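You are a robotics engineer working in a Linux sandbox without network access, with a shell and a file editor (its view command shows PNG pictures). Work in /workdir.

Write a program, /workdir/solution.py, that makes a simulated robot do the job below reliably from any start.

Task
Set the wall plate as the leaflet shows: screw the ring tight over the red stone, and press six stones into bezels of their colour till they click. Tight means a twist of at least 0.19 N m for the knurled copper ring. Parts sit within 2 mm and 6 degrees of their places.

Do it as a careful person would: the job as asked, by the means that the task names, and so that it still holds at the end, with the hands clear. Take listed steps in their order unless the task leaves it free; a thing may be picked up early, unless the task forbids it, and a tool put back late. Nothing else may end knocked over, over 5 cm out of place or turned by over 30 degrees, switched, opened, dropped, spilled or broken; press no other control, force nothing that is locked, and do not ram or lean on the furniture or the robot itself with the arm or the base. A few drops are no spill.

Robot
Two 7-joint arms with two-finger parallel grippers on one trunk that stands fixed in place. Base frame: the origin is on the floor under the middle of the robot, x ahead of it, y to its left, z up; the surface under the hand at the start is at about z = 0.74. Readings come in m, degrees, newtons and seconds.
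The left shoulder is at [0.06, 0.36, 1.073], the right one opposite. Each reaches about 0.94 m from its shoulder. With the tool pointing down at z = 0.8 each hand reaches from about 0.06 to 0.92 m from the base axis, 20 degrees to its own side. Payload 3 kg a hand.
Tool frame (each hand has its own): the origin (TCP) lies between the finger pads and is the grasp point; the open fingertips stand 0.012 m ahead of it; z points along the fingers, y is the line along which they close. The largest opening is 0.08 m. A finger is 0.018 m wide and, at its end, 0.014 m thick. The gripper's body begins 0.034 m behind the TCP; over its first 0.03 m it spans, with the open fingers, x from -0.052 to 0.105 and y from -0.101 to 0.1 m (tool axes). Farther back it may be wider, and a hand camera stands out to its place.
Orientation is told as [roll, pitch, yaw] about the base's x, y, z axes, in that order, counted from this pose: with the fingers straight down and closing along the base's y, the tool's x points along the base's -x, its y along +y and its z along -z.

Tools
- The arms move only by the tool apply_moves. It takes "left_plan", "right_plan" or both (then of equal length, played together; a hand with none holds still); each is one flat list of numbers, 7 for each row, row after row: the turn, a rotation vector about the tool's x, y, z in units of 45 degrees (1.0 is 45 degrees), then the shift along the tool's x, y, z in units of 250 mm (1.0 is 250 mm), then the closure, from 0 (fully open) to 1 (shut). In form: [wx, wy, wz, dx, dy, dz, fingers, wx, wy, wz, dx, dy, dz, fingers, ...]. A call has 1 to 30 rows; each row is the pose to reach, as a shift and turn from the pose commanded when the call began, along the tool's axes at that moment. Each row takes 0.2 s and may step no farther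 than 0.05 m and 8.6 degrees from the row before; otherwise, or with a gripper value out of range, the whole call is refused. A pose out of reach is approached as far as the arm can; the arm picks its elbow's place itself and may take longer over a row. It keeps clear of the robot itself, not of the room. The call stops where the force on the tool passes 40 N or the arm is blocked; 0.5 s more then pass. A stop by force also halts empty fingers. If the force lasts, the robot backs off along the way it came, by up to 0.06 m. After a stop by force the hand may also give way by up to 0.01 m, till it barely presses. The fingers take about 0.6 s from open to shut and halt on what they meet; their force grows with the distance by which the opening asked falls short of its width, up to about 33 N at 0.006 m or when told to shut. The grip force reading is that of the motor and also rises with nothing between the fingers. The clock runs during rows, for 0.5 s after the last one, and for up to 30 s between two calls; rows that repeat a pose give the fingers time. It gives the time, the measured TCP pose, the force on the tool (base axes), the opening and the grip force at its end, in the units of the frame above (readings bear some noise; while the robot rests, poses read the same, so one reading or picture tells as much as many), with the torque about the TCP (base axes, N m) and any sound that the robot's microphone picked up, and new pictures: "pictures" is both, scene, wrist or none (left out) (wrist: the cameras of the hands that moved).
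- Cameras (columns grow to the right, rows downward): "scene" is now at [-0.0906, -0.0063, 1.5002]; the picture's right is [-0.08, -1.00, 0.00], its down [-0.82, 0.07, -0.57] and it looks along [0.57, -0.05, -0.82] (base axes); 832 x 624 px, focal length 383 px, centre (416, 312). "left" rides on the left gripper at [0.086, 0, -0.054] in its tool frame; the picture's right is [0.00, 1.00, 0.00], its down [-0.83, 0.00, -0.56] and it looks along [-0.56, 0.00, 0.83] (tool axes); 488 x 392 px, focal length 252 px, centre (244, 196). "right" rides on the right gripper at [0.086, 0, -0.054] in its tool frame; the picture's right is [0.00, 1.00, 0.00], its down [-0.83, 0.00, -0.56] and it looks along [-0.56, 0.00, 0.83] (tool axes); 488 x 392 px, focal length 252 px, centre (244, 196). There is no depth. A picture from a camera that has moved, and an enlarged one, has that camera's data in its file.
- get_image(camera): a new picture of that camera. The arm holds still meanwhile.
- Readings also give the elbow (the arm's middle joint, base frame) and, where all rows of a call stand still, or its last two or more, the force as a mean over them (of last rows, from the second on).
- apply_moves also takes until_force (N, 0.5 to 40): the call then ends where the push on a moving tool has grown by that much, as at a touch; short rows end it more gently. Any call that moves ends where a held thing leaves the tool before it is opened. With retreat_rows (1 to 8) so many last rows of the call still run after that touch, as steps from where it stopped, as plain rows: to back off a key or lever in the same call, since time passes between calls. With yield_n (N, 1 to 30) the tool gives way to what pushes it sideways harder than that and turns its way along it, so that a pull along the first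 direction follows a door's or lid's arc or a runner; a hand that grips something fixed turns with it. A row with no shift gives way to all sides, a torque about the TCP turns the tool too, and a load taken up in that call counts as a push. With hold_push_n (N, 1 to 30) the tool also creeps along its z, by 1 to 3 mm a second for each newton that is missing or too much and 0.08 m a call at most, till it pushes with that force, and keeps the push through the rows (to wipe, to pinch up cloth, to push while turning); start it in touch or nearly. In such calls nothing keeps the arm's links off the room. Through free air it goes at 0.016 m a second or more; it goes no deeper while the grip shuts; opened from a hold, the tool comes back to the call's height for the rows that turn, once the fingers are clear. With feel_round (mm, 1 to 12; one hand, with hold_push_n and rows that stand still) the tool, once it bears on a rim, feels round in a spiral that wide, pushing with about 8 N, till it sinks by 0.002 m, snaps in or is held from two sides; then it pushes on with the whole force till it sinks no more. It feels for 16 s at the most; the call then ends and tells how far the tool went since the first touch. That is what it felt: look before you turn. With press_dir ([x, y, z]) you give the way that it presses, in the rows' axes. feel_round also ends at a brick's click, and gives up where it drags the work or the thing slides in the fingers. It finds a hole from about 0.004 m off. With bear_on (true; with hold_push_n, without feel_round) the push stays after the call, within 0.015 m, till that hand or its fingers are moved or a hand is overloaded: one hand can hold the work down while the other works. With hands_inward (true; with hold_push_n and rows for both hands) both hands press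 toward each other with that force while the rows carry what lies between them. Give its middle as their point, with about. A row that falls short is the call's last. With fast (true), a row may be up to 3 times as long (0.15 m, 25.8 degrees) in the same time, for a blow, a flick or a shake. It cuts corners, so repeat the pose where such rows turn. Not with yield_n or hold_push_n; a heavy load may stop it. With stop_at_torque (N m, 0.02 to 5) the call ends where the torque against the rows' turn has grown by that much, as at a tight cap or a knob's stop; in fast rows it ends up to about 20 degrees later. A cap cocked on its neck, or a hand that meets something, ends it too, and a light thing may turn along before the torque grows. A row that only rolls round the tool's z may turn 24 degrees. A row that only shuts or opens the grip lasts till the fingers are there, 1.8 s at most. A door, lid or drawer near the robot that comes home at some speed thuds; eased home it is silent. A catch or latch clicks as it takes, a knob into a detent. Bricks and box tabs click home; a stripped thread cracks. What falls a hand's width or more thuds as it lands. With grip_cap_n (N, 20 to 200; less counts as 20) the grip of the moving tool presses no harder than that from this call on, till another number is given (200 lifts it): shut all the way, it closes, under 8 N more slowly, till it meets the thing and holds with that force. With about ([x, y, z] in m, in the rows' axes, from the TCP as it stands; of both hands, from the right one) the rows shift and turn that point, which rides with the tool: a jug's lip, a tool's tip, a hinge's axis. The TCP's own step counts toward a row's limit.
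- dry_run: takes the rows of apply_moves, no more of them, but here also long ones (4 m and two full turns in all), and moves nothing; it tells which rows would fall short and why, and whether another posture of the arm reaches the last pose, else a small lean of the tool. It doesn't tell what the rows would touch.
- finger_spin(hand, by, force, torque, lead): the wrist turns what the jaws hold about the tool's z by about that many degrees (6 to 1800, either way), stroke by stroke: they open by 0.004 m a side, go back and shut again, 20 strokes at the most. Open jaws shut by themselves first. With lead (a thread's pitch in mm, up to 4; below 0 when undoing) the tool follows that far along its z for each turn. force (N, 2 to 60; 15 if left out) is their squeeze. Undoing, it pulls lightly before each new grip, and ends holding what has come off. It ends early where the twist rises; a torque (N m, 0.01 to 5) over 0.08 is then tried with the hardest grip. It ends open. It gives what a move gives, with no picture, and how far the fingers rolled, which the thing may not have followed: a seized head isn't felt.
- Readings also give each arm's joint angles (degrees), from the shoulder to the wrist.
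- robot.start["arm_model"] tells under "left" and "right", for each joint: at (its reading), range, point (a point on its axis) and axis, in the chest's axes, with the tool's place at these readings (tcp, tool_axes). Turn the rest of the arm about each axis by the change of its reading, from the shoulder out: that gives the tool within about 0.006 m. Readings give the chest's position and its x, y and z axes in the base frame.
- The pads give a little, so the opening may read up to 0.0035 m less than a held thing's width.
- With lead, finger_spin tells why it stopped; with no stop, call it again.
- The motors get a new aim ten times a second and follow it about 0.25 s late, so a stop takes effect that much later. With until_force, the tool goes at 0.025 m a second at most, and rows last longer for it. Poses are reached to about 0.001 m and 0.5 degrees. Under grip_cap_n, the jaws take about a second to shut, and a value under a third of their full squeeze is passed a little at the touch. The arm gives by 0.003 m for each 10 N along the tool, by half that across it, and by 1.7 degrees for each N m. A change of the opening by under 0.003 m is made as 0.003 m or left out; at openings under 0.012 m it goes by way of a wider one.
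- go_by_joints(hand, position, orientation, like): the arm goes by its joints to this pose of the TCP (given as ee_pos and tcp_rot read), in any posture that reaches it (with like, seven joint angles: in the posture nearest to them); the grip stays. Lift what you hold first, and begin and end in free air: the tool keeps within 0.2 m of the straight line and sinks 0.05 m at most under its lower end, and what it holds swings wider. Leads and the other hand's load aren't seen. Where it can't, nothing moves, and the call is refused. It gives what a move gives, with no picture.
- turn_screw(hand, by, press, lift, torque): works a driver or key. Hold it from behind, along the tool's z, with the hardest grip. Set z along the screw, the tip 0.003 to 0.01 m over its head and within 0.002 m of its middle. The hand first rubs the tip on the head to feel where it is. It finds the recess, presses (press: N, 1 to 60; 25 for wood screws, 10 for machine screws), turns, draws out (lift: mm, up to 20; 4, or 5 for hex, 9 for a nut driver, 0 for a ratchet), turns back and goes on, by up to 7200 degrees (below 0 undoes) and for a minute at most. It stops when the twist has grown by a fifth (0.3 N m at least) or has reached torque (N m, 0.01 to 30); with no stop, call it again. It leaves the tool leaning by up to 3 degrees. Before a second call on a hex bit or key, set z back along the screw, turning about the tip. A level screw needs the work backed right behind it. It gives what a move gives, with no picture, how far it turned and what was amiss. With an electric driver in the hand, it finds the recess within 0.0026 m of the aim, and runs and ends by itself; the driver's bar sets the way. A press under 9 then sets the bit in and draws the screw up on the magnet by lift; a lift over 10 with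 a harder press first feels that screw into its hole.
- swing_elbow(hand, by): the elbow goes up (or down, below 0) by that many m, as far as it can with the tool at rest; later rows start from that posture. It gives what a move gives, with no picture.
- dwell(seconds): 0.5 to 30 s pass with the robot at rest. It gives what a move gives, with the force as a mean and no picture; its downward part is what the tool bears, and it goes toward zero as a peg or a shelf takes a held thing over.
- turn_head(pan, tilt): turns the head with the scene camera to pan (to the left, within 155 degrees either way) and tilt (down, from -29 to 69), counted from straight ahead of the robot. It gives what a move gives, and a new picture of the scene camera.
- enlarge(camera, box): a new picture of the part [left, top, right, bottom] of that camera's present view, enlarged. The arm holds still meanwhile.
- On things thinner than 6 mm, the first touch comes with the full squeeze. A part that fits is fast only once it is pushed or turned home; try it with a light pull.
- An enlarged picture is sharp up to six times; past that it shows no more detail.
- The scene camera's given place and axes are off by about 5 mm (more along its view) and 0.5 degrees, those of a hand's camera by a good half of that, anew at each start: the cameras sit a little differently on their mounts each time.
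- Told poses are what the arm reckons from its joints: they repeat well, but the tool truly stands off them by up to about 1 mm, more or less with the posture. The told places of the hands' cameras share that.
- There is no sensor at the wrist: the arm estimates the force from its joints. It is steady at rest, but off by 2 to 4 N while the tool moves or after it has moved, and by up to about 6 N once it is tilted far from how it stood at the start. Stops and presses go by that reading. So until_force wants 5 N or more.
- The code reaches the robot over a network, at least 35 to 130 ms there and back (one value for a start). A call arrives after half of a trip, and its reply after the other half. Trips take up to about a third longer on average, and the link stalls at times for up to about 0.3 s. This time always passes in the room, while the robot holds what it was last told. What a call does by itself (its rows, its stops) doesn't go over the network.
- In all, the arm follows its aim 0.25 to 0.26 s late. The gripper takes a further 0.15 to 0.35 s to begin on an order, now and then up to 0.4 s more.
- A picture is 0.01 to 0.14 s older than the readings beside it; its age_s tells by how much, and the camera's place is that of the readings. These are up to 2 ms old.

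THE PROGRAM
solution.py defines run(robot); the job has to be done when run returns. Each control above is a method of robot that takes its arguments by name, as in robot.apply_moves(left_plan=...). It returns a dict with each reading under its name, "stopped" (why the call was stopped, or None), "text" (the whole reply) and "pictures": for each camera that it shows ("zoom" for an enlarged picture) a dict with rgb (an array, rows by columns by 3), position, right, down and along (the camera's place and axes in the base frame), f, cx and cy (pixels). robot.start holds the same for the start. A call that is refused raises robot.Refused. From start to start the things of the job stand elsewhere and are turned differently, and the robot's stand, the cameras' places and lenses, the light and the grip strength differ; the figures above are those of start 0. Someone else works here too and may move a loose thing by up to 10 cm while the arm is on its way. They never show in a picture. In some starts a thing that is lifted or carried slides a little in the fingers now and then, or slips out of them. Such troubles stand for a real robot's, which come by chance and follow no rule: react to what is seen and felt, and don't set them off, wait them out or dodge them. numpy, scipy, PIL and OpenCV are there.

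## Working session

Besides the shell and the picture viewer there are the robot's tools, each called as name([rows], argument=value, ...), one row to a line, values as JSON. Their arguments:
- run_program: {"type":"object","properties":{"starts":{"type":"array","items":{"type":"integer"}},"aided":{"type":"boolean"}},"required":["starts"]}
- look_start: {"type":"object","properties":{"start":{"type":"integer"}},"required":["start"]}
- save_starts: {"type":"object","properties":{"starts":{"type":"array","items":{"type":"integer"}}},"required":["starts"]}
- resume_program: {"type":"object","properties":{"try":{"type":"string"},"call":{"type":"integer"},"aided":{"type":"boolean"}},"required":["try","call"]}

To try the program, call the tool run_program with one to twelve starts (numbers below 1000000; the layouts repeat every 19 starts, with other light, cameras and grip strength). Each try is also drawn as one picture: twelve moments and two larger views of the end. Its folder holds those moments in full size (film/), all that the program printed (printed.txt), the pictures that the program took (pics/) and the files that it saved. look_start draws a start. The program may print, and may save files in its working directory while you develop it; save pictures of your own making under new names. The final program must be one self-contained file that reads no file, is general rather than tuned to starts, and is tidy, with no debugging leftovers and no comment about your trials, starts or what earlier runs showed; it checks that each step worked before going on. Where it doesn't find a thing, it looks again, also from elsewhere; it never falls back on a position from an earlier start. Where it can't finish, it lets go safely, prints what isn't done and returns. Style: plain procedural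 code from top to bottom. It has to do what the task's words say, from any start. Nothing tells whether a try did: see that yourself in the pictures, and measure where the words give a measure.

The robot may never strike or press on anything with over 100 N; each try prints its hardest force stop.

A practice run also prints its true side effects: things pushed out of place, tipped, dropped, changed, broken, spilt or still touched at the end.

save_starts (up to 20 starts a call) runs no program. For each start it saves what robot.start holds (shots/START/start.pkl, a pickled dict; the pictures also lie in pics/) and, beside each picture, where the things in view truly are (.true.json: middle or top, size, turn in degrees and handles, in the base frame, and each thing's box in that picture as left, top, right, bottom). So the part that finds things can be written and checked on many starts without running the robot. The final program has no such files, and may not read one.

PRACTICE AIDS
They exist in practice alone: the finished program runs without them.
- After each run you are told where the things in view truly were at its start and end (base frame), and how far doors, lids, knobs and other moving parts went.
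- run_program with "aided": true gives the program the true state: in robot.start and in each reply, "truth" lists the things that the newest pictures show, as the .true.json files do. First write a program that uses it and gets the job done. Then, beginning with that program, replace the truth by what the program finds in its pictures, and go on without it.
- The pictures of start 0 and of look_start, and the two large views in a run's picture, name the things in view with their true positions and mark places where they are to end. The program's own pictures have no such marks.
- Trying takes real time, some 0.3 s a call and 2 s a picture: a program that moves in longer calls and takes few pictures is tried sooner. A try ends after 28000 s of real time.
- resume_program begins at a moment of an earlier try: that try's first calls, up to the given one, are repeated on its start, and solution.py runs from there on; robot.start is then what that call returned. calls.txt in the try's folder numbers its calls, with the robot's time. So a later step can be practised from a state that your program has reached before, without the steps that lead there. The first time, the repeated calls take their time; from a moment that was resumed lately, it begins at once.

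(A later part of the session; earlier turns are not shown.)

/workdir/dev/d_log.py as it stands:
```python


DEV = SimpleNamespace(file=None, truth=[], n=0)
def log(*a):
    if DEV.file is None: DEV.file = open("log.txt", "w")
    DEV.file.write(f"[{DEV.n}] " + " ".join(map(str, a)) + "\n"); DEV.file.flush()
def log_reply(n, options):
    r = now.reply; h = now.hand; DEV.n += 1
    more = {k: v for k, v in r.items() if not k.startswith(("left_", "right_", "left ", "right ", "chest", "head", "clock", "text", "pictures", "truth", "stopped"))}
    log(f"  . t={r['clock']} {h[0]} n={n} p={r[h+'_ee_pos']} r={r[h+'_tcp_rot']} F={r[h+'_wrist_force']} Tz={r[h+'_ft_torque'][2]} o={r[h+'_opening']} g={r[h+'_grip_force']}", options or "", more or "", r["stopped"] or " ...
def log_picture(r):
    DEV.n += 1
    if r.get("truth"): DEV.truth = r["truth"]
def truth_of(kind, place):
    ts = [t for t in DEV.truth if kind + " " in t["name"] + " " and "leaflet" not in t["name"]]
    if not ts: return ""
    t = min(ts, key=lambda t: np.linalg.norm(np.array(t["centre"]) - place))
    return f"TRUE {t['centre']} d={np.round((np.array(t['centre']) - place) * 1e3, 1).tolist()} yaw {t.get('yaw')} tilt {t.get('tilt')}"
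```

run_program(starts=[1,2,7], aided=true)

```text
start 1: the program crashed; ended at 24 s after 19 calls; force stops 0; side effects: none; picture: runs/011_start1/film.png
truly, at the start (base frame, m): engraved wall plate middle [0.553, -0.078, 0.748], turned -87.0 degrees; large red stone middle [0.424, -0.082, 0.752], turned 101.0 degrees; teal stone middle [0.483, 0.117, 0.749], turned 152.0 degrees; blue stone middle [0.555, 0.042, 0.749], turned 33.0 degrees; green stone middle [0.42, 0.041, 0.749], turned -139.0 degrees; teal stone middle [0.397, 0.114, 0.749], turned 7.0 degrees; blue stone middle [0.401, -0.035, 0.749], turned -157.0 degrees; green stone middle [0.611, -0.241, 0.749], turned 99.0 degrees; knurled copper ring middle [0.378, -0.177, 0.746], turned 98.0 degrees; polish flask middle [0.675, -0.367, 0.787], turned -90.0 degrees; round brass pill case middle [0.66, 0.19, 0.749], turned -90.0 degrees; rouge stick middle [0.675, -0.447, 0.775], turned -90.0 degrees; white stone middle [0.605, 0.065, 0.749], turned -90.0 degrees; yellow stone middle [0.535, -0.205, 0.749], turned -90.0 degrees; wall plate leaflet middle [0.795, -0.055, 0.873], turned -91.0 degrees; brown mailer right lid wing middle [0.592, 0.301, 0.741], turned to 0.0 degrees (shut 90.0, open 0.0)
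truly, at the end (base frame, m): engraved wall plate middle [0.606, -0.103, 0.748], turned -88.0 degrees; large red stone middle [0.424, -0.082, 0.752], turned 101.0 degrees; teal stone middle [0.483, 0.117, 0.749], turned 152.0 degrees; blue stone middle [0.555, 0.042, 0.749], turned 33.0 degrees; green stone middle [0.42, 0.041, 0.749], turned -139.0 degrees; teal stone middle [0.397, 0.114, 0.749], turned 7.0 degrees; blue stone middle [0.401, -0.035, 0.749], turned -157.0 degrees; green stone middle [0.611, -0.241, 0.749], turned 99.0 degrees; knurled copper ring middle [0.378, -0.177, 0.746], turned 98.0 degrees; yellow stone middle [0.535, -0.205, 0.749], turned -90.0 degrees; white stone middle [0.605, 0.065, 0.749], turned -90.0 degrees; wall plate leaflet middle [0.795, -0.055, 0.873], turned -91.0 degrees; round brass pill case middle [0.66, 0.19, 0.749], turned -90.0 degrees; polish flask middle [0.675, -0.367, 0.787], turned -90.0 degrees; brown mailer left front ear middle [0.349, 0.498, 0.741], turned to -0.0 degrees (shut 90.0, open 0.0); brown mailer left inner wall middle [0.43, 0.576, 0.741], turned to -0.0 degrees (shut 90.0, open 0.0)
truly, parts that move: brown mailer right lid wing turns from 90 (shut) to 0 (open) degrees: 0 at the start, 0 to 0 on the way, 0 at the end; brown mailer right inner wall turns from 90 (shut) to 0 (open) degrees: -0 at the start, -0 to -0 on the way, -0 at the end; brown mailer right wall top turns from 90 (shut) to 0 (open) degrees: -0 at the start, -0 to -0 on the way, -0 at the end; brown mailer right outer wall turns from 90 (shut) to 0 (open) degrees: -0 at the start, -0 to -0 on the way, -0 at the end; brown mailer right back ear turns from 90 (shut) to 0 (open) degrees: 0 at the start, 0 to 0 on the way, 0 at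 the end; brown mailer left front ear turns from 90 (shut) to 0 (open) degrees: -0 at the start, -0 to -0 on the way, -0 at the end; brown mailer left inner wall turns from 90 (shut) to 0 (open) degrees: -0 at the start, -0 to -0 on the way, -0 at the end; brown mailer left wall top turns from 90 (shut) to 0 (open) degrees: -0 at the start, -0 to -0 on the way, -0 at the end
Trying again: the plate moved while it was measured.
Traceback (most recent call last):
  File "solution.py", line 816, in persist
    return step(*arguments)
  File "solution.py", line 733, in set_red
    offset = pick("red")
  File "solution.py", line 630, in pick
    view, foot = sight(kind)
                 ~~~~~^^^^^^
  File "solution.py", line 589, in sight
    use(best_hand(place))
    ~~~^^^^^^^^^^^^^^^^^^
  File "solution.py", line 564, in use
    calibrate()
    ~~~~~~~~~^^
  File "solution.py", line 443, in calibrate
    raise Again("the plate moved while it was measured")
<run_path>.Again: the plate moved while it was measured

During handling of the above exception, another exception occurred:

Traceback (most recent call last):
  File "solution.py", line 845, in run
    persist(set_red)
    ~~~~~~~^^^^^^^^^
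  File "solution.py", line 822, in persist
    fingers(max(reading("opening") + 0.008, 0.03))
    ~~~~~~~^^^^^^^^^^^^^^^^^^^^^^^^^^^^^^^^^^^^^^^
  File "solution.py", line 138, in fingers
    play([(np.zeros(3), np.zeros(3))] * 2)
    ~~~~^^^^^^^^^^^^^^^^^^^^^^^^^^^^^^^^^^
  File "solution.py", line 98, in play
    now.reply = now.robot.apply_moves(**{f"{now.hand}_plan": plan}, **options)
                ~~~~~~~~~~~~~~~~~~~~~^^^^^^^^^^^^^^^^^^^^^^^^^^^^^^^^^^^^^^^^^
Refused: -0.09875000000000012 is not a number from 0 to 1

start 2: the program ran to its end; ended at 52 s after 44 calls; force stops 0; side effects: sp centre is still touched; picture: runs/011_start2/film.png
truly, at the start (base frame, m): engraved wall plate middle [0.447, 0.001, 0.748], turned -92.0 degrees; large red stone middle [0.355, 0.159, 0.752], turned 134.0 degrees; teal stone middle [0.275, 0.14, 0.749], turned 30.0 degrees; blue stone middle [0.369, -0.123, 0.749], turned 26.0 degrees; green stone middle [0.326, 0.085, 0.749], turned 143.0 degrees; teal stone middle [0.281, 0.037, 0.749], turned -176.0 degrees; blue stone middle [0.537, -0.176, 0.749], turned -114.0 degrees; green stone middle [0.368, -0.176, 0.749], turned -45.0 degrees; knurled copper ring middle [0.316, -0.097, 0.746], turned -7.0 degrees; white stone middle [0.555, 0.115, 0.749], turned -90.0 degrees; round brass pill case middle [0.61, 0.24, 0.749], turned -90.0 degrees; wall plate leaflet middle [0.7, -0.01, 0.873], turned -89.0 degrees; polish flask middle [0.625, -0.317, 0.787], turned -90.0 degrees; brown mailer right inner wall middle [0.38, 0.264, 0.741], turned to -0.0 degrees (shut 90.0, open 0.0); brown mailer right back ear middle [0.46, 0.343, 0.741], turned to 0.0 degrees (shut 90.0, open 0.0); brown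 mailer right lid wing middle [0.542, 0.351, 0.741], turned to 0.0 degrees (shut 90.0, open 0.0)
truly, at the end (base frame, m): engraved wall plate middle [0.447, 0.001, 0.748], turned -92.0 degrees; large red stone middle [0.319, -0.559, 1.039], turned 134.0 degrees; teal stone middle [0.275, 0.14, 0.749], turned 30.0 degrees; blue stone middle [0.369, -0.123, 0.749], turned 26.0 degrees; green stone middle [0.326, 0.085, 0.749], turned 143.0 degrees; teal stone middle [0.281, 0.037, 0.749], turned -176.0 degrees; blue stone middle [0.537, -0.176, 0.749], turned -114.0 degrees; green stone middle [0.368, -0.176, 0.749], turned -45.0 degrees; knurled copper ring middle [0.316, -0.097, 0.746], turned -7.0 degrees; brown mailer left front ear middle [0.299, 0.548, 0.741], turned to -0.0 degrees (shut 90.0, open 0.0); brown mailer left outer wall middle [0.38, 0.559, 0.741], turned to -0.0 degrees (shut 90.0, open 0.0); brown mailer left wall top middle [0.38, 0.593, 0.741], turned to -0.0 degrees (shut 90.0, open 0.0); brown mailer left inner wall middle [0.38, 0.626, 0.741], turned to -0.0 degrees (shut 90.0, open 0.0); polishing caddy middle [0.42, -0.447, 0.758], turned -90.0 degrees; brown mailer front wall middle [0.298, 0.445, 0.741], turned to 0.0 degrees (shut 90.0, open 0.0); brown mailer middle [0.38, 0.445, 0.741], turned -90.0 degrees
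truly, parts that move: brown mailer right inner wall turns from 90 (shut) to 0 (open) degrees: -0 at the start, -0 to -0 on the way, -0 at the end; brown mailer right back ear turns from 90 (shut) to 0 (open) degrees: 0 at the start, 0 to 0 on the way, 0 at the end; brown mailer right lid wing turns from 90 (shut) to 0 (open) degrees: 0 at the start, 0 to 0 on the way, 0 at the end; brown mailer right wall top turns from 90 (shut) to 0 (open) degrees: -0 at the start, -0 to -0 on the way, -0 at the end; brown mailer left front ear turns from 90 (shut) to 0 (open) degrees: -0 at the start, -0 to -0 on the way, -0 at the end; brown mailer left outer wall turns from 90 (shut) to 0 (open) degrees: -0 at the start, -0 to -0 on the way, -0 at the end; brown mailer left wall top turns from 90 (shut) to 0 (open) degrees: -0 at the start, -0 to -0 on the way, -0 at the end; brown mailer left inner wall turns from 90 (shut) to 0 (open) degrees: -0 at the start, -0 to -0 on the way, -0 at the end
Not done: the red stone did not go in.

start 7: the program did not end by itself; ended at 16536 s after 21710 calls; force stops 0; side effects: sp ring is still touched; picture: runs/011_start7/film.png
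truly, at the start (base frame, m): engraved wall plate middle [0.444, -0.121, 0.748], turned -75.0 degrees; large red stone middle [0.311, -0.169, 0.752], turned -179.0 degrees; teal stone middle [0.393, 0.007, 0.749], turned 171.0 degrees; blue stone middle [0.29, -0.123, 0.749], turned 169.0 degrees; green stone middle [0.555, 0.072, 0.749], turned 104.0 degrees; teal stone middle [0.244, -0.265, 0.749], turned -109.0 degrees; blue stone middle [0.432, 0.044, 0.749], turned -179.0 degrees; green stone middle [0.309, -0.293, 0.749], turned 46.0 degrees; knurled copper ring middle [0.37, 0.061, 0.746], turned -115.0 degrees; brown mailer right lid wing middle [0.542, 0.251, 0.741], turned to 0.0 degrees (shut 90.0, open 0.0); brown mailer right back ear middle [0.46, 0.243, 0.741], turned to 0.0 degrees (shut 90.0, open 0.0); round brass pill case middle [0.61, 0.14, 0.749], turned -90.0 degrees; brown mailer lid middle [0.542, 0.345, 0.741], turned to -0.0 degrees (shut 90.0, open 0.0); brown mailer tuck flap middle [0.619, 0.345, 0.741], turned to -0.0 degrees (shut 90.0, open 0.0); brown mailer back wall middle [0.462, 0.345, 0.741], turned to -0.0 degrees (shut 90.0, open 0.0); brown mailer right outer wall middle [0.38, 0.231, 0.741], turned to -0.0 degrees (shut 90.0, open 0.0)
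truly, at the end (base frame, m): engraved wall plate middle [0.448, -0.118, 0.748], turned -76.0 degrees; large red stone middle [0.448, -0.118, 0.759], turned -180.0 degrees; green stone middle [0.555, 0.072, 0.749], turned 104.0 degrees; teal stone middle [0.244, -0.265, 0.749], turned -109.0 degrees; blue stone middle [0.432, 0.044, 0.749], turned -179.0 degrees; green stone middle [0.309, -0.293, 0.749], turned 46.0 degrees; knurled copper ring middle [0.448, -0.118, 0.754], turned 66.0 degrees; yellow stone middle [0.485, -0.255, 0.749], turned -90.0 degrees; white stone middle [0.555, 0.015, 0.749], turned -90.0 degrees; brown mailer right inner wall middle [0.38, 0.164, 0.741], turned to -0.0 degrees (shut 90.0, open 0.0); round brass pill case middle [0.61, 0.14, 0.749], turned -90.0 degrees; wall plate leaflet middle [0.761, -0.109, 0.873], turned -91.0 degrees; brown mailer left inner wall middle [0.38, 0.526, 0.741], turned to -0.0 degrees (shut 90.0, open 0.0); brown mailer left wall top middle [0.38, 0.493, 0.741], turned to -0.0 degrees (shut 90.0, open 0.0); brown mailer right wall top middle [0.38, 0.197, 0.741], turned to -0.0 degrees (shut 90.0, open 0.0); brown mailer left front ear middle [0.299, 0.448, 0.741], turned to -0.0 degrees (shut 90.0, open 0.0)
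truly, parts that move: brown mailer right lid wing turns from 90 (shut) to 0 (open) degrees: 0 at the start, 0 to 0 on the way, 0 at the end; brown mailer right back ear turns from 90 (shut) to 0 (open) degrees: 0 at the start, 0 to 0 on the way, 0 at the end; brown mailer lid turns from 90 (shut) to 0 (open) degrees: -0 at the start, -0 to -0 on the way, -0 at the end; brown mailer tuck flap turns from 90 (shut) to 0 (open) degrees: -0 at the start, -0 to -0 on the way, -0 at the end; brown mailer back wall turns from 90 (shut) to 0 (open) degrees: -0 at the start, -0 to -0 on the way, -0 at the end; brown mailer right outer wall turns from 90 (shut) to 0 (open) degrees: -0 at the start, -0 to -0 on the way, -0 at the end; brown mailer right wall top turns from 90 (shut) to 0 (open) degrees: -0 at the start, -0 to -0 on the way, -0 at the end; brown mailer right inner wall turns from 90 (shut) to 0 (open) degrees: -0 at the start, -0 to -0 on the way, -0 at the end
```

```bash
cd /workdir; ls; ls runs; wc dev/*.py; cat dev/build.sh; cat dev/a_base.py
```

```text
__pycache__
dev
pics
runs
shots
solution.py
start0
v
002_start0
003_start0
004_start0
005_start0
006_start0
007_start0
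008_start0
009_start0
010_start0
011_start1
011_start2
011_start7
  275  1273 11030 dev/a_base.py
  278  1560 12883 dev/b_see.py
  299  1337 11756 dev/c_do.py
   46   125  2478 dev/cal.py
   18   141  1106 dev/d_log.py
   72   288  4274 dev/lib0.py
   10    38   434 dev/mont.py
   11    52   606 dev/off.py
   16    70  1374 dev/t.py
 1025  4884 45941 total
#!/bin/bash
cd /workdir
if [ "$1" = final ]; then cat dev/a_base.py dev/b_see.py dev/c_do.py | grep -v '#DEV' > solution.py
else cat dev/a_base.py dev/b_see.py dev/c_do.py dev/d_log.py > solution.py; fi
python3 -m py_compile solution.py
"""Set the wall plate: red stone, copper ring screwed tight, then the teal, blue and green stones."""
from types import SimpleNamespace

import cv2
import numpy as np
from scipy.ndimage import gaussian_filter1d, map_coordinates
from scipy.optimize import least_squares
from scipy.spatial.transform import Rotation

# The robot (m, degrees).
NOMINAL_TABLE = 0.74
TIP = 0.0122
FULL_OPENING = 0.08
SIDE = {"left": 1, "right": -1}
SHOULDER = {"left": np.array([0.06, 0.36]), "right": np.array([0.06, -0.36])}
FINGERS_DOWN = np.diag([-1.0, 1.0, -1.0])
CAMERA_PLACE = np.array([0.0862, 0.0, -0.0546])
CAMERA_AXES = np.array([[0.0, -0.8268, -0.5625], [1.0, 0.0, 0.0], [0.0, -0.5625, 0.8268]])
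UP = np.array([0.0, 0.0, 1.0])

# The plate; heights count from the table.
PLATE_RADIUS = 0.080
PLATE_FLOOR = 0.0072
BEZEL_CIRCLE = 0.052
BEZEL_BORE = 0.0104
BEZEL_RIM = 0.0121
DISC_RADIUS = 0.007
SOCKET_RIM = 0.0162
RING_START = 0.0109
BEZEL_COLOURS = ["teal", "blue", "green"] * 2

# The parts: outline as (radius, height) pairs, width at the grip, height of the fingertips on the part.
DOME = np.radians(np.arange(0, 91, 15))
STONE = dict(outline=[(0.010, 0.0)] + [(0.010 * np.cos(a), 0.012 + 0.007 * np.sin(a)) for a in DOME],
             width=0.020, hold=0.0063)
PARTS = {
    "red": dict(outline=[(0.014, 0.0), (0.014, 0.009)]
                + [(0.0116 * np.cos(a), 0.0165 + 0.008 * np.sin(a)) for a in DOME], width=0.0232, hold=0.0105),
    "ring": dict(outline=[(0.021, 0.0), (0.021, 0.011), (0.0195, 0.012)], width=0.042, hold=0.0062),
    "teal": STONE, "blue": STONE, "green": STONE,
}

# Colours after white balance: hue range (degrees) and least saturation.
TABLE_COLOUR = np.array([0.86, 1.0, 1.2])
HUES = {"red": (-25, 8, 0.42), "ring": (8, 27, 0.40), "green": (90, 158, 0.30), "teal": (158, 199, 0.33),
        "blue": (219, 260, 0.42)}

# Heights of the TCP over the table.
LOOK_HEIGHT = 0.10
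CARRY_HEIGHT = 0.06

now = SimpleNamespace()


class Stuck(Exception):
    """The job cannot go on."""


    """A step did not work and is to be tried anew."""


# ---------------------------------------------------------------- moving

def heading(degrees):
    return np.array([np.cos(np.radians(degrees)), np.sin(np.radians(degrees)), 0.0])


def down(yaw=0.0, pitch=0.0):
    return Rotation.from_euler("ZY", [yaw, pitch], degrees=True).as_matrix() @ FINGERS_DOWN


def yaw_of(axes):
    return np.degrees(np.arctan2(-axes[0, 1], axes[1, 1]))


def above(place, height):
    return np.array([place[0], place[1], now.table + height])


def reading(name):
    return now.reply[f"{now.hand}_{name}"]


def told_pose(hand):
    turn = Rotation.from_euler("xyz", now.reply[f"{hand}_tcp_rot"], degrees=True)
    return np.array(now.reply[f"{hand}_ee_pos"]), turn.as_matrix() @ FINGERS_DOWN


def arm():
    return now.arms[now.hand]


def play(rows, **options):
    """Plays rows of (turn in degrees, shift in m), given in the axes of the commanded pose."""
    closure = 1 - arm().opening / FULL_OPENING
    plan = [float(v) for turn, shift in rows for v in (*np.divide(turn, 45), *np.divide(shift, 0.25), closure)]
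    now.reply = now.robot.apply_moves(**{f"{now.hand}_plan": plan}, **options)
    now.sounds += str(now.reply.get("heard", ""))
    log_reply(len(rows), options)  #DEV
    return now.reply["stopped"]


def go(place=None, axes=None, step=0.045, **options):
    """Moves the TCP in a straight line; returns why it stopped short, or None."""
    start, start_axes = arm().place, arm().axes
    place = start if place is None else np.asarray(place, float)
    axes = start_axes if axes is None else axes
    turn = Rotation.from_matrix(start_axes.T @ axes).as_rotvec(degrees=True)
    count = int(max(1, np.ceil(np.linalg.norm(place - start) / step), np.ceil(np.linalg.norm(turn) / 8.3)))
    poses = [(start + (place - start) * k / count,
              start_axes @ Rotation.from_rotvec(turn * k / count, degrees=True).as_matrix())
             for k in [*range(1, count + 1), count]]
    for first in range(0, len(poses), 30):
        batch = poses[first:first + 30]
        rows = [(Rotation.from_matrix(arm().axes.T @ a).as_rotvec(degrees=True), arm().axes.T @ (p - arm().place))
                for p, a in batch]
        stopped = play(rows, **options)
        if stopped:
            note_stop(stopped, start, place)
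            return stopped
        arm().place, arm().axes = batch[-1]
    return None


def note_stop(stopped, start, end):
    """Follows the robot's own account of the commanded pose after a stop."""
    place, axes = told_pose(now.hand)
    if "row's line" in stopped:
        way = (end - start) / np.linalg.norm(end - start)
        arm().place = start + way * ((place - start) @ way)
    else:
        arm().place, arm().axes = place, axes


def fingers(opening):
    arm().opening = opening
    play([(np.zeros(3), np.zeros(3))] * 2)


def rise(height):
    """Goes straight up to at least that height."""
    if arm().place[2] < now.table + height - 0.001:
        go(above(arm().place, height), step=0.03)


def travel(place, axes, **options):
    """Goes through free air: up first, then across, then down."""
    rise(min(place[2] - now.table, LOOK_HEIGHT))
    if arm().place[2] > place[2] + 0.03 and np.linalg.norm((arm().place - place)[:2]) > 0.08:
        stopped = go([place[0], place[1], arm().place[2]], axes, **options) or go(place, **options)
    else:
        stopped = go(place, axes, **options)
    if stopped or np.linalg.norm(told_pose(now.hand)[0] - place) > 0.006:
        raise Again("the hand did not get where it was sent")


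def park():
    """Takes the working hand up and out to its own side."""
    home = np.array([0.32, 0.56 * SIDE[now.hand], now.table + 0.31])
    if np.linalg.norm(arm().place - home) > 0.01:
        rise(0.16)
        go([min(arm().place[0], 0.48), arm().place[1], max(arm().place[2], now.table + 0.24)], down())
        go(home, down())


# ---------------------------------------------------------------- pictures

def make_view(picture, camera):
    """A picture with its colours balanced and its camera's pose corrected."""
    axes = np.array([picture["right"], picture["down"], picture["along"]]).T
    tool_axes = Rotation.from_matrix(axes @ CAMERA_AXES.T).as_matrix()
    rgb = cv2.GaussianBlur(picture["rgb"].astype(np.float32), (0, 0), 0.7) * now.gains[camera]
    view = SimpleNamespace(rgb=rgb.astype(np.float32), camera=camera, told_place=np.array(picture["position"]),
                           told_axes=axes, f=picture["f"], centre=np.array([picture["cx"], picture["cy"]]),
                           size=np.array(rgb.shape[1::-1]), tool_axes=tool_axes,
                           tool=picture["position"] - tool_axes @ CAMERA_PLACE)
    view.hsv = cv2.cvtColor(view.rgb + 3, cv2.COLOR_RGB2HSV)
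    return mounted(view, now.mounts[camera])


def mounted(view, mount):
    view.place = view.told_place + view.told_axes @ mount[:3]
    view.axes = view.told_axes @ Rotation.from_rotvec(mount[3:]).as_matrix()
    return view


def look(camera=None):
    camera = camera or now.hand
    reply = now.robot.get_image(camera=camera)
    log_picture(reply)  #DEV
    return make_view(reply["pictures"][camera], camera)


def look_closer(view, points):
    """An enlarged picture of the part of the view that holds these points."""
    pixels = project(view, points)
    half = min(max(np.max(np.ptp(pixels, axis=0) / view.size), 1 / 6), 1.0) * view.size / 2
    middle = np.clip((pixels.min(axis=0) + pixels.max(axis=0)) / 2, half, view.size - half)
    box = [int(round(v)) for v in (*(middle - half), *(middle + half))]
    reply = now.robot.enlarge(camera=view.camera, box=box)
    log_picture(reply)  #DEV
    return make_view(reply["pictures"]["zoom"], view.camera)


def project(view, points):
    local = (np.asarray(points) - view.place) @ view.axes
    return view.centre + view.f * local[..., :2] / np.maximum(local[..., 2:], 1e-3)


def on_level(view, pixels, height):
    """Where the rays through these pixels meet the level at that height over the table."""
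    flat = (np.asarray(pixels) - view.centre) / view.f
    rays = np.concatenate([flat, np.ones_like(flat[..., :1])], axis=-1) @ view.axes.T
    return view.place + rays * (now.table + height - view.place[2]) / np.minimum(rays[..., 2:], -1e-3)


def inside(view, pixels, border=1):
    return np.all((pixels > border) & (pixels < view.size - border), axis=-1)


def sample(image, pixels):
    return map_coordinates(image, [pixels[..., 1] - 0.5, pixels[..., 0] - 0.5], order=1, mode="nearest")


def circle(centre, radius, count=36):
    return centre + radius * np.array([heading(a) for a in np.arange(count) * 360 / count])


def balance(view, middle):
    """Finds the camera's colour gains from the bare table round a place."""
    pixels = project(view, np.concatenate([circle(above(middle, 0), r, 120) for r in np.arange(0.10, 0.18, 0.01)]))
    columns, rows = pixels[inside(view, pixels)].astype(int).T
    colours = view.rgb[rows, columns] / now.gains[view.camera] + 1
    ratios = colours / colours[:, 1:2]
    bluish = ratios[:, 2] / ratios[:, 0]
    now.gains[view.camera] = TABLE_COLOUR / np.median(ratios[bluish > np.percentile(bluish, 30)], axis=0)


def colour_mask(view, kind):
    low, high, least = HUES[kind]
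    return ((view.hsv[..., 0] - low) % 360 < high - low) & (view.hsv[..., 1] > least) & (view.hsv[..., 2] > 18)


def table_mask(view):
    return (abs(view.hsv[..., 0] - 214) < 16) & (abs(view.hsv[..., 1] - 0.29) < 0.13)


def blobs(view, kind):
    """The patches of one colour, each as its middle, its area in square m across the view, and its hull."""
    mask = cv2.morphologyEx(colour_mask(view, kind).astype(np.uint8), cv2.MORPH_OPEN, np.ones((3, 3), np.uint8))
    found = []
    for contour in cv2.findContours(mask, cv2.RETR_EXTERNAL, cv2.CHAIN_APPROX_SIMPLE)[0]:
        hull = cv2.convexHull(contour)
        moments = cv2.moments(hull)
        if moments["m00"] < 12:
            continue
        middle = np.array([moments["m10"], moments["m01"]]) / moments["m00"] + 0.5
        ray = on_level(view, middle, 0.01) - view.place
        depth = ray @ view.axes[:, 2]
        area = moments["m00"] * (depth / view.f) ** 2 * depth / np.linalg.norm(ray)
        found.append(SimpleNamespace(middle=middle, area=area, hull=hull[:, 0] + 0.5))
    return found


def find_edges(planes, pixels, normals, span, falling=False):
    """The strongest edge along each normal within span pixels: its offset and its strength."""
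    offsets = np.arange(-span - 2, span + 2.01, 0.25)
    lines = pixels[:, None] + normals[:, None] * offsets[:, None]
    slopes = np.array([gaussian_filter1d(sample(p, lines), 2.5, axis=1, order=1) * 4 for p in planes])[..., 8:-8]
    strength = -slopes[0] if falling else np.linalg.norm(slopes, axis=0)
    best = strength.argmax(axis=1)
    at_end = (best == 0) | (best == strength.shape[1] - 1)
    return offsets[8 + best], np.where(at_end, 0, strength.max(axis=1))
```

```bash
cd /workdir; cat dev/b_see.py
```

```text
# ---------------------------------------------------------------- seeing the plate

def bezel_place(plate, index):
    return above(plate, PLATE_FLOOR) + BEZEL_CIRCLE * heading(plate[2] + 60 * index)


def fit_plate(places, guess, weights=None):
    """The plate's x, y and turn that best match bezel places given by their index."""
    weights = weights or {}

    def misses(plate):
        off = [(bezel_place(plate, k) - p)[:2] * weights.get(k, 1) for k, p in places.items()]
        return np.append(np.ravel(off), (plate[2] - guess[2]) * 1e-4)

    return least_squares(misses, guess, x_scale=[1e-3, 1e-3, 1]).x


def spot_plate(view, tolerance=0.005):
    """Looks for the six coloured spots anywhere in the view; returns the plate's rough pose or None."""
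    spots = {}
    for colour in BEZEL_COLOURS[:3]:
        middles = np.array([b.middle for b in blobs(view, colour) if 2.5e-5 < b.area < 7e-4]).reshape(-1, 2)
        for k in range(6):
            if BEZEL_COLOURS[k] == colour:
                spots[k] = on_level(view, middles, PLATE_FLOOR + (0.010 if k in now.filled else 0))
    best, best_score = None, 3.0
    for k in range(6):
        for other in ((k + 2) % 6, (k + 3) % 6):
            chord = BEZEL_CIRCLE * (heading(60 * other) - heading(60 * k))
            for first in spots[k]:
                for second in spots[other]:
                    way = second - first
                    if abs(np.linalg.norm(way[:2]) - np.linalg.norm(chord)) > 1.5 * tolerance:
                        continue
                    turn = np.degrees(np.arctan2(way[1], way[0]) - np.arctan2(chord[1], chord[0]))
                    plate = np.append((first - BEZEL_CIRCLE * heading(turn + 60 * k))[:2], turn)
                    if now.plate is not None:
                        plate[2] = now.plate[2] + (turn - now.plate[2] + 180) % 360 - 180
                    score, matches = match_plate(view, plate, spots, tolerance)
                    if score > best_score:
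                        best, best_score = fit_plate(matches, plate), score
    return best


def match_plate(view, plate, spots, tolerance):
    score, matches = 0.0, {}
    for k, places in spots.items():
        distances = np.linalg.norm((places - bezel_place(plate, k))[:, :2], axis=1)
        if len(places) and distances.min() < 1.5 * tolerance:
            matches[k] = places[distances.argmin()]
            score += 1 - 0.3 * (distances.min() / (1.5 * tolerance)) ** 2
    rim = project(view, circle(above(plate, PLATE_FLOOR), 0.88 * PLATE_RADIUS))
    columns, rows = rim[inside(view, rim)].astype(int).T
    red, _, blue = view.rgb[rows, columns].T
    if len(rows) < 12 or np.mean(red > 1.15 * blue) < 0.4:
        return 0.0, matches
    return score - (0 if now.plate is None else abs(plate[2] - now.plate[2]) / 1800), matches


def measure_disc(view, guess):
    """The middle of the coloured disc on a bezel's floor, from the part of its edge in sight, or None."""
    contrast = view.rgb[..., 1:].max(axis=2) - view.rgb[..., 0]
    middle = guess.copy()
    for reach in (0.003, 0.0015, 0.001):
        rim = circle(middle, DISC_RADIUS)
        pixels = project(view, rim)
        along = np.roll(pixels, -1, axis=0) - np.roll(pixels, 1, axis=0)
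        normals = along[:, ::-1] * [1, -1] / np.linalg.norm(along, axis=1, keepdims=True)
        normals *= np.sign(np.sum(normals * (pixels - pixels.mean(axis=0))))
        at_mouth = on_level(view, pixels, BEZEL_RIM) - middle
        seen = (inside(view, pixels, 4) & (np.linalg.norm(at_mouth[:, :2], axis=1) < BEZEL_BORE - 0.0003)
                & (pixels[:, 1] - view.centre[1] < 0.17 * view.f))
        if seen.sum() < 18:
            return None
        scale = view.f / np.linalg.norm(middle - view.place)
        offsets, strength = find_edges([contrast], pixels[seen], normals[seen], max(reach * scale, 2), falling=True)
        edge = on_level(view, pixels[seen] + normals[seen] * offsets[:, None], PLATE_FLOOR)[strength > 2.5, :2]
        if len(edge) < 15:
            return None
        fit = least_squares(lambda v: np.append(np.linalg.norm(edge - v[:2], axis=1) - v[2], 2 * (v[2] - DISC_RADIUS)),
                            [*middle[:2], DISC_RADIUS], loss="cauchy", f_scale=3e-4, x_scale=1e-3)
        middle[:2] = fit.x[:2]
    return middle if np.sum(abs(fit.fun) < 5e-4) > 0.7 * seen.sum() else None


def measure_discs(view, plate):
    found = {k: measure_disc(view, bezel_place(plate, k)) for k in range(6) if k not in now.filled}
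    return {k: place for k, place in found.items() if place is not None and shows_colour(view, place, BEZEL_COLOURS[k])}


def shows_colour(view, place, colour):
    columns, rows = project(view, circle(place, 0.003, 12)).astype(int).T
    low, high, _ = HUES[colour]
    return low - 12 < np.median(view.hsv[rows, columns, 0]) < high + 8


def measure_plate(view, target=None):
    """Updates the plate's pose from a hand's picture; tells whether it was measured exactly."""
    for searching in (False, True):
        if searching:
            rough = spot_plate(view)
            if rough is None:
                return False
            now.plate = rough
        discs = measure_discs(view, now.plate)
        if (len(discs) < 2 and target is None) or (target is not None and target not in discs):
            continue
        plate = fit_plate(discs, now.plate, {target: 2})
        miss = max(np.linalg.norm(bezel_place(plate, k) - p) for k, p in discs.items())
        log("plate", np.round(plate, 4), "moved", np.round((plate - now.plate) * [1e3, 1e3, 1], 2), list(discs), round(miss * 1e3, 2))  #DEV
        if miss < 0.001:
            now.plate = plate
            return True
    return False


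def overview():
    """An enlarged picture of the work area from the head, with both hands out of the way."""
    middle = [0.47, -0.04] if now.plate is None else [now.plate[0] - 0.04, now.plate[1]]
    view = look("scene")
    if now.plate is None:
        balance(view, middle)
    corners = [above(np.add(middle, [x, y]), 0) for x in (-0.26, 0.24) for y in (-0.35, 0.35)]
    return look_closer(view, corners)


def survey():
    """Finds the plate and the loose parts with the head's camera, turning the head where needed."""
    for pan, tilt in ((0, 54), (-20, 50), (20, 50), (0, 40)):
        now.robot.turn_head(pan=pan, tilt=tilt)
        view = overview()
        plate = spot_plate(view)
        if plate is not None:
            now.plate = plate
            now.places = {kind: loose_parts(view, kind) for kind in PARTS}
            log("survey", np.round(plate, 4), {k: np.round(v, 3).tolist() for k, v in now.places.items()})  #DEV
            return
    raise Stuck("the plate is not to be seen")


def calibrate():
    """Finds how the hand's camera sits on its mount, from views of the plate from several sides."""
    views = []
    for yaw, height, ahead in ((0, 0.13, 0.025), (-65, 0.11, 0.02), (65, 0.11, 0.02), (0, 0.08, 0.025)):
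        travel(above(now.plate, height) + ahead * heading(yaw), down(yaw))
        view = look()
        if not views:
            balance(view, now.plate)
            view = look()
        plate = spot_plate(view)
        if plate is None:
            raise Again("the plate is not where it was")
        now.plate = plate
        views.append((view, {k: project(view, p) for k, p in measure_discs(view, plate).items()}))
    if sum(len(pixels) > 0 for _, pixels in views) < len(views):
        raise Again("the bezels are not to be seen")

    def misses(v):
        off = [project(mounted(view, v[:6]), bezel_place(v[6:], k)) - pixel
               for view, pixels in views for k, pixel in pixels.items()]
        return np.concatenate([np.ravel(off), v[:3] * 0.2 / 0.004, v[3:6] * 0.2 / 0.006, [(v[8] - now.plate[2]) * 0.05]])

    fit = least_squares(misses, np.append(np.zeros(6), now.plate), loss="soft_l1", f_scale=0.4,
                        x_scale=[1e-3] * 3 + [5e-3] * 3 + [1e-3, 1e-3, 1])
    log("calibrate", np.round(fit.x[:3] * 1e3, 2), np.round(np.degrees(fit.x[3:6]), 2), np.round(fit.x[6:], 4), [len(p) for _, p in views], np.round(np.percentile(abs(fit.fun), [50, 90, 100]), 2))  #DEV
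    if np.percentile(abs(fit.fun), 90) > 1.0:
        raise Again("the plate moved while it was measured")
    now.mounts[now.hand], now.plate = fit.x[:6], fit.x[6:]


def feel_table():
    """Finds the table's height by a touch on the empty socket, and shifts the camera's mount to match."""
    arm().opening = 0.0
    travel(above(now.plate, CARRY_HEIGHT), down())
    if not measure_plate(look()):
        raise Again("the plate is not where it was")
    travel(above(now.plate, SOCKET_RIM + TIP + 0.008), down())
    touched = go(above(now.plate, SOCKET_RIM + TIP - 0.008), step=0.0015, until_force=5)
    view = look()
    rise(CARRY_HEIGHT)
    if not touched:
        raise Again("the socket was not felt")
    change = view.tool[2] - TIP - SOCKET_RIM - now.table
    now.table += change
    now.mounts[now.hand][:3] += view.told_axes.T @ (change * UP)
    log("table", now.table)  #DEV


# ---------------------------------------------------------------- seeing the parts

def body(kind):
    """Points on a part's surface, with its foot at the origin and its axis along z."""
    return np.concatenate([circle(height * UP, radius, 72) for radius, height in PARTS[kind]["outline"]])


def radius_of(kind):
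    return PARTS[kind]["outline"][0][0]


def height_of(kind):
    return PARTS[kind]["outline"][-1][1]


def loose_blobs(view, kind):
    """The patches that may be loose parts of that kind, the likeliest first, each with its place."""
    radius = radius_of(kind)
    table = table_mask(view).astype(np.float32)
    found = []
    for blob in blobs(view, kind):
        blob.place = on_level(view, blob.middle, 0.45 * height_of(kind))
        off_plate = np.linalg.norm((blob.place - above(now.plate, 0))[:2])
        if not 0.4 < blob.area / (np.pi * radius ** 2) < 1.8 or off_plate > 0.45:
            continue
        if off_plate < PLATE_RADIUS:
            continue
        around = project(view, circle(blob.place, radius + 0.011))
        blob.on_table = sample(table, around).mean()
        if blob.on_table > 0.25:
            found.append(blob)
    return sorted(found, key=lambda b: -b.on_table)


def loose_parts(view, kind):
    return [blob.place for blob in loose_blobs(view, kind)]


def fit_outline(views, kind, pose, guess, reaches, prior=None):
    """Fits a part's outline to the edges in the views.

    pose(values) gives the part's foot and axes. Returns the values and the share of the outline that lies on edges.
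    """
    points = body(kind)
    normals = circle(np.zeros(3), 1.0, 72)[:, :2]
    values = np.array(guess, float)
    for reach in reaches:
        foot, axes = pose(values)
        matches = []
        for view in views:
            pixels = project(view, foot + points @ axes.T)
            outer = (pixels @ normals.T).argmax(axis=0)
            scale = view.f / ((foot - view.place) @ view.axes[:, 2])
            planes = np.moveaxis(np.sqrt(view.rgb + 4) * 20, 2, 0)
            offsets, strength = find_edges([planes[1] * 0.5, planes[0] - planes[1], planes[2] - planes[1]],
                                           pixels[outer], normals, max(reach * scale, 1.5))
            good = (strength > 1.0) & inside(view, pixels[outer], 2)
            matches.append((view, points[outer[good]], normals[good], scale,
                            np.sum(pixels[outer] * normals, axis=1)[good] + offsets[good]))

        def misses(v):
            foot, axes = pose(v)
            off = [(np.sum(project(view, foot + p @ axes.T) * n, axis=1) - edge) / scale
                   for view, p, n, scale, edge in matches]
            return np.concatenate(off + [1e-5 * (v - guess) if prior is None else prior(v)])

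        fit = least_squares(misses, values, loss="cauchy", f_scale=max(reach / 4, 2e-4), x_scale="jac")
        values = fit.x
    return values, np.sum(abs(fit.fun[:-len(values)]) < 4e-4) / (len(normals) * len(views))


def hull_fit(view, kind, blob):
    """The place of an upright part whose outline best matches a colour patch."""
    points = body(kind)
    normals = circle(np.zeros(3), 1.0, 36)[:, :2]
    seen = (blob.hull @ normals.T).max(axis=0)
    scale = view.f / ((blob.place - view.place) @ view.axes[:, 2])

    def misses(v):
        return ((project(view, above(v, 0) + points) @ normals.T).max(axis=0) - seen) / scale - v[2]

    return least_squares(misses, [*blob.place[:2], 0], loss="soft_l1", f_scale=4e-4, x_scale=1e-3).x[:2]


def measure_upright(view, kind, place):
    """Measures a part that stands on the table near that place; returns its foot and the fit's share."""
    values, share = fit_outline([view], kind, lambda v: (above(v, 0), np.eye(3)), place[:2], (0.0015, 0.0008))
    return above(values, 0), share
```

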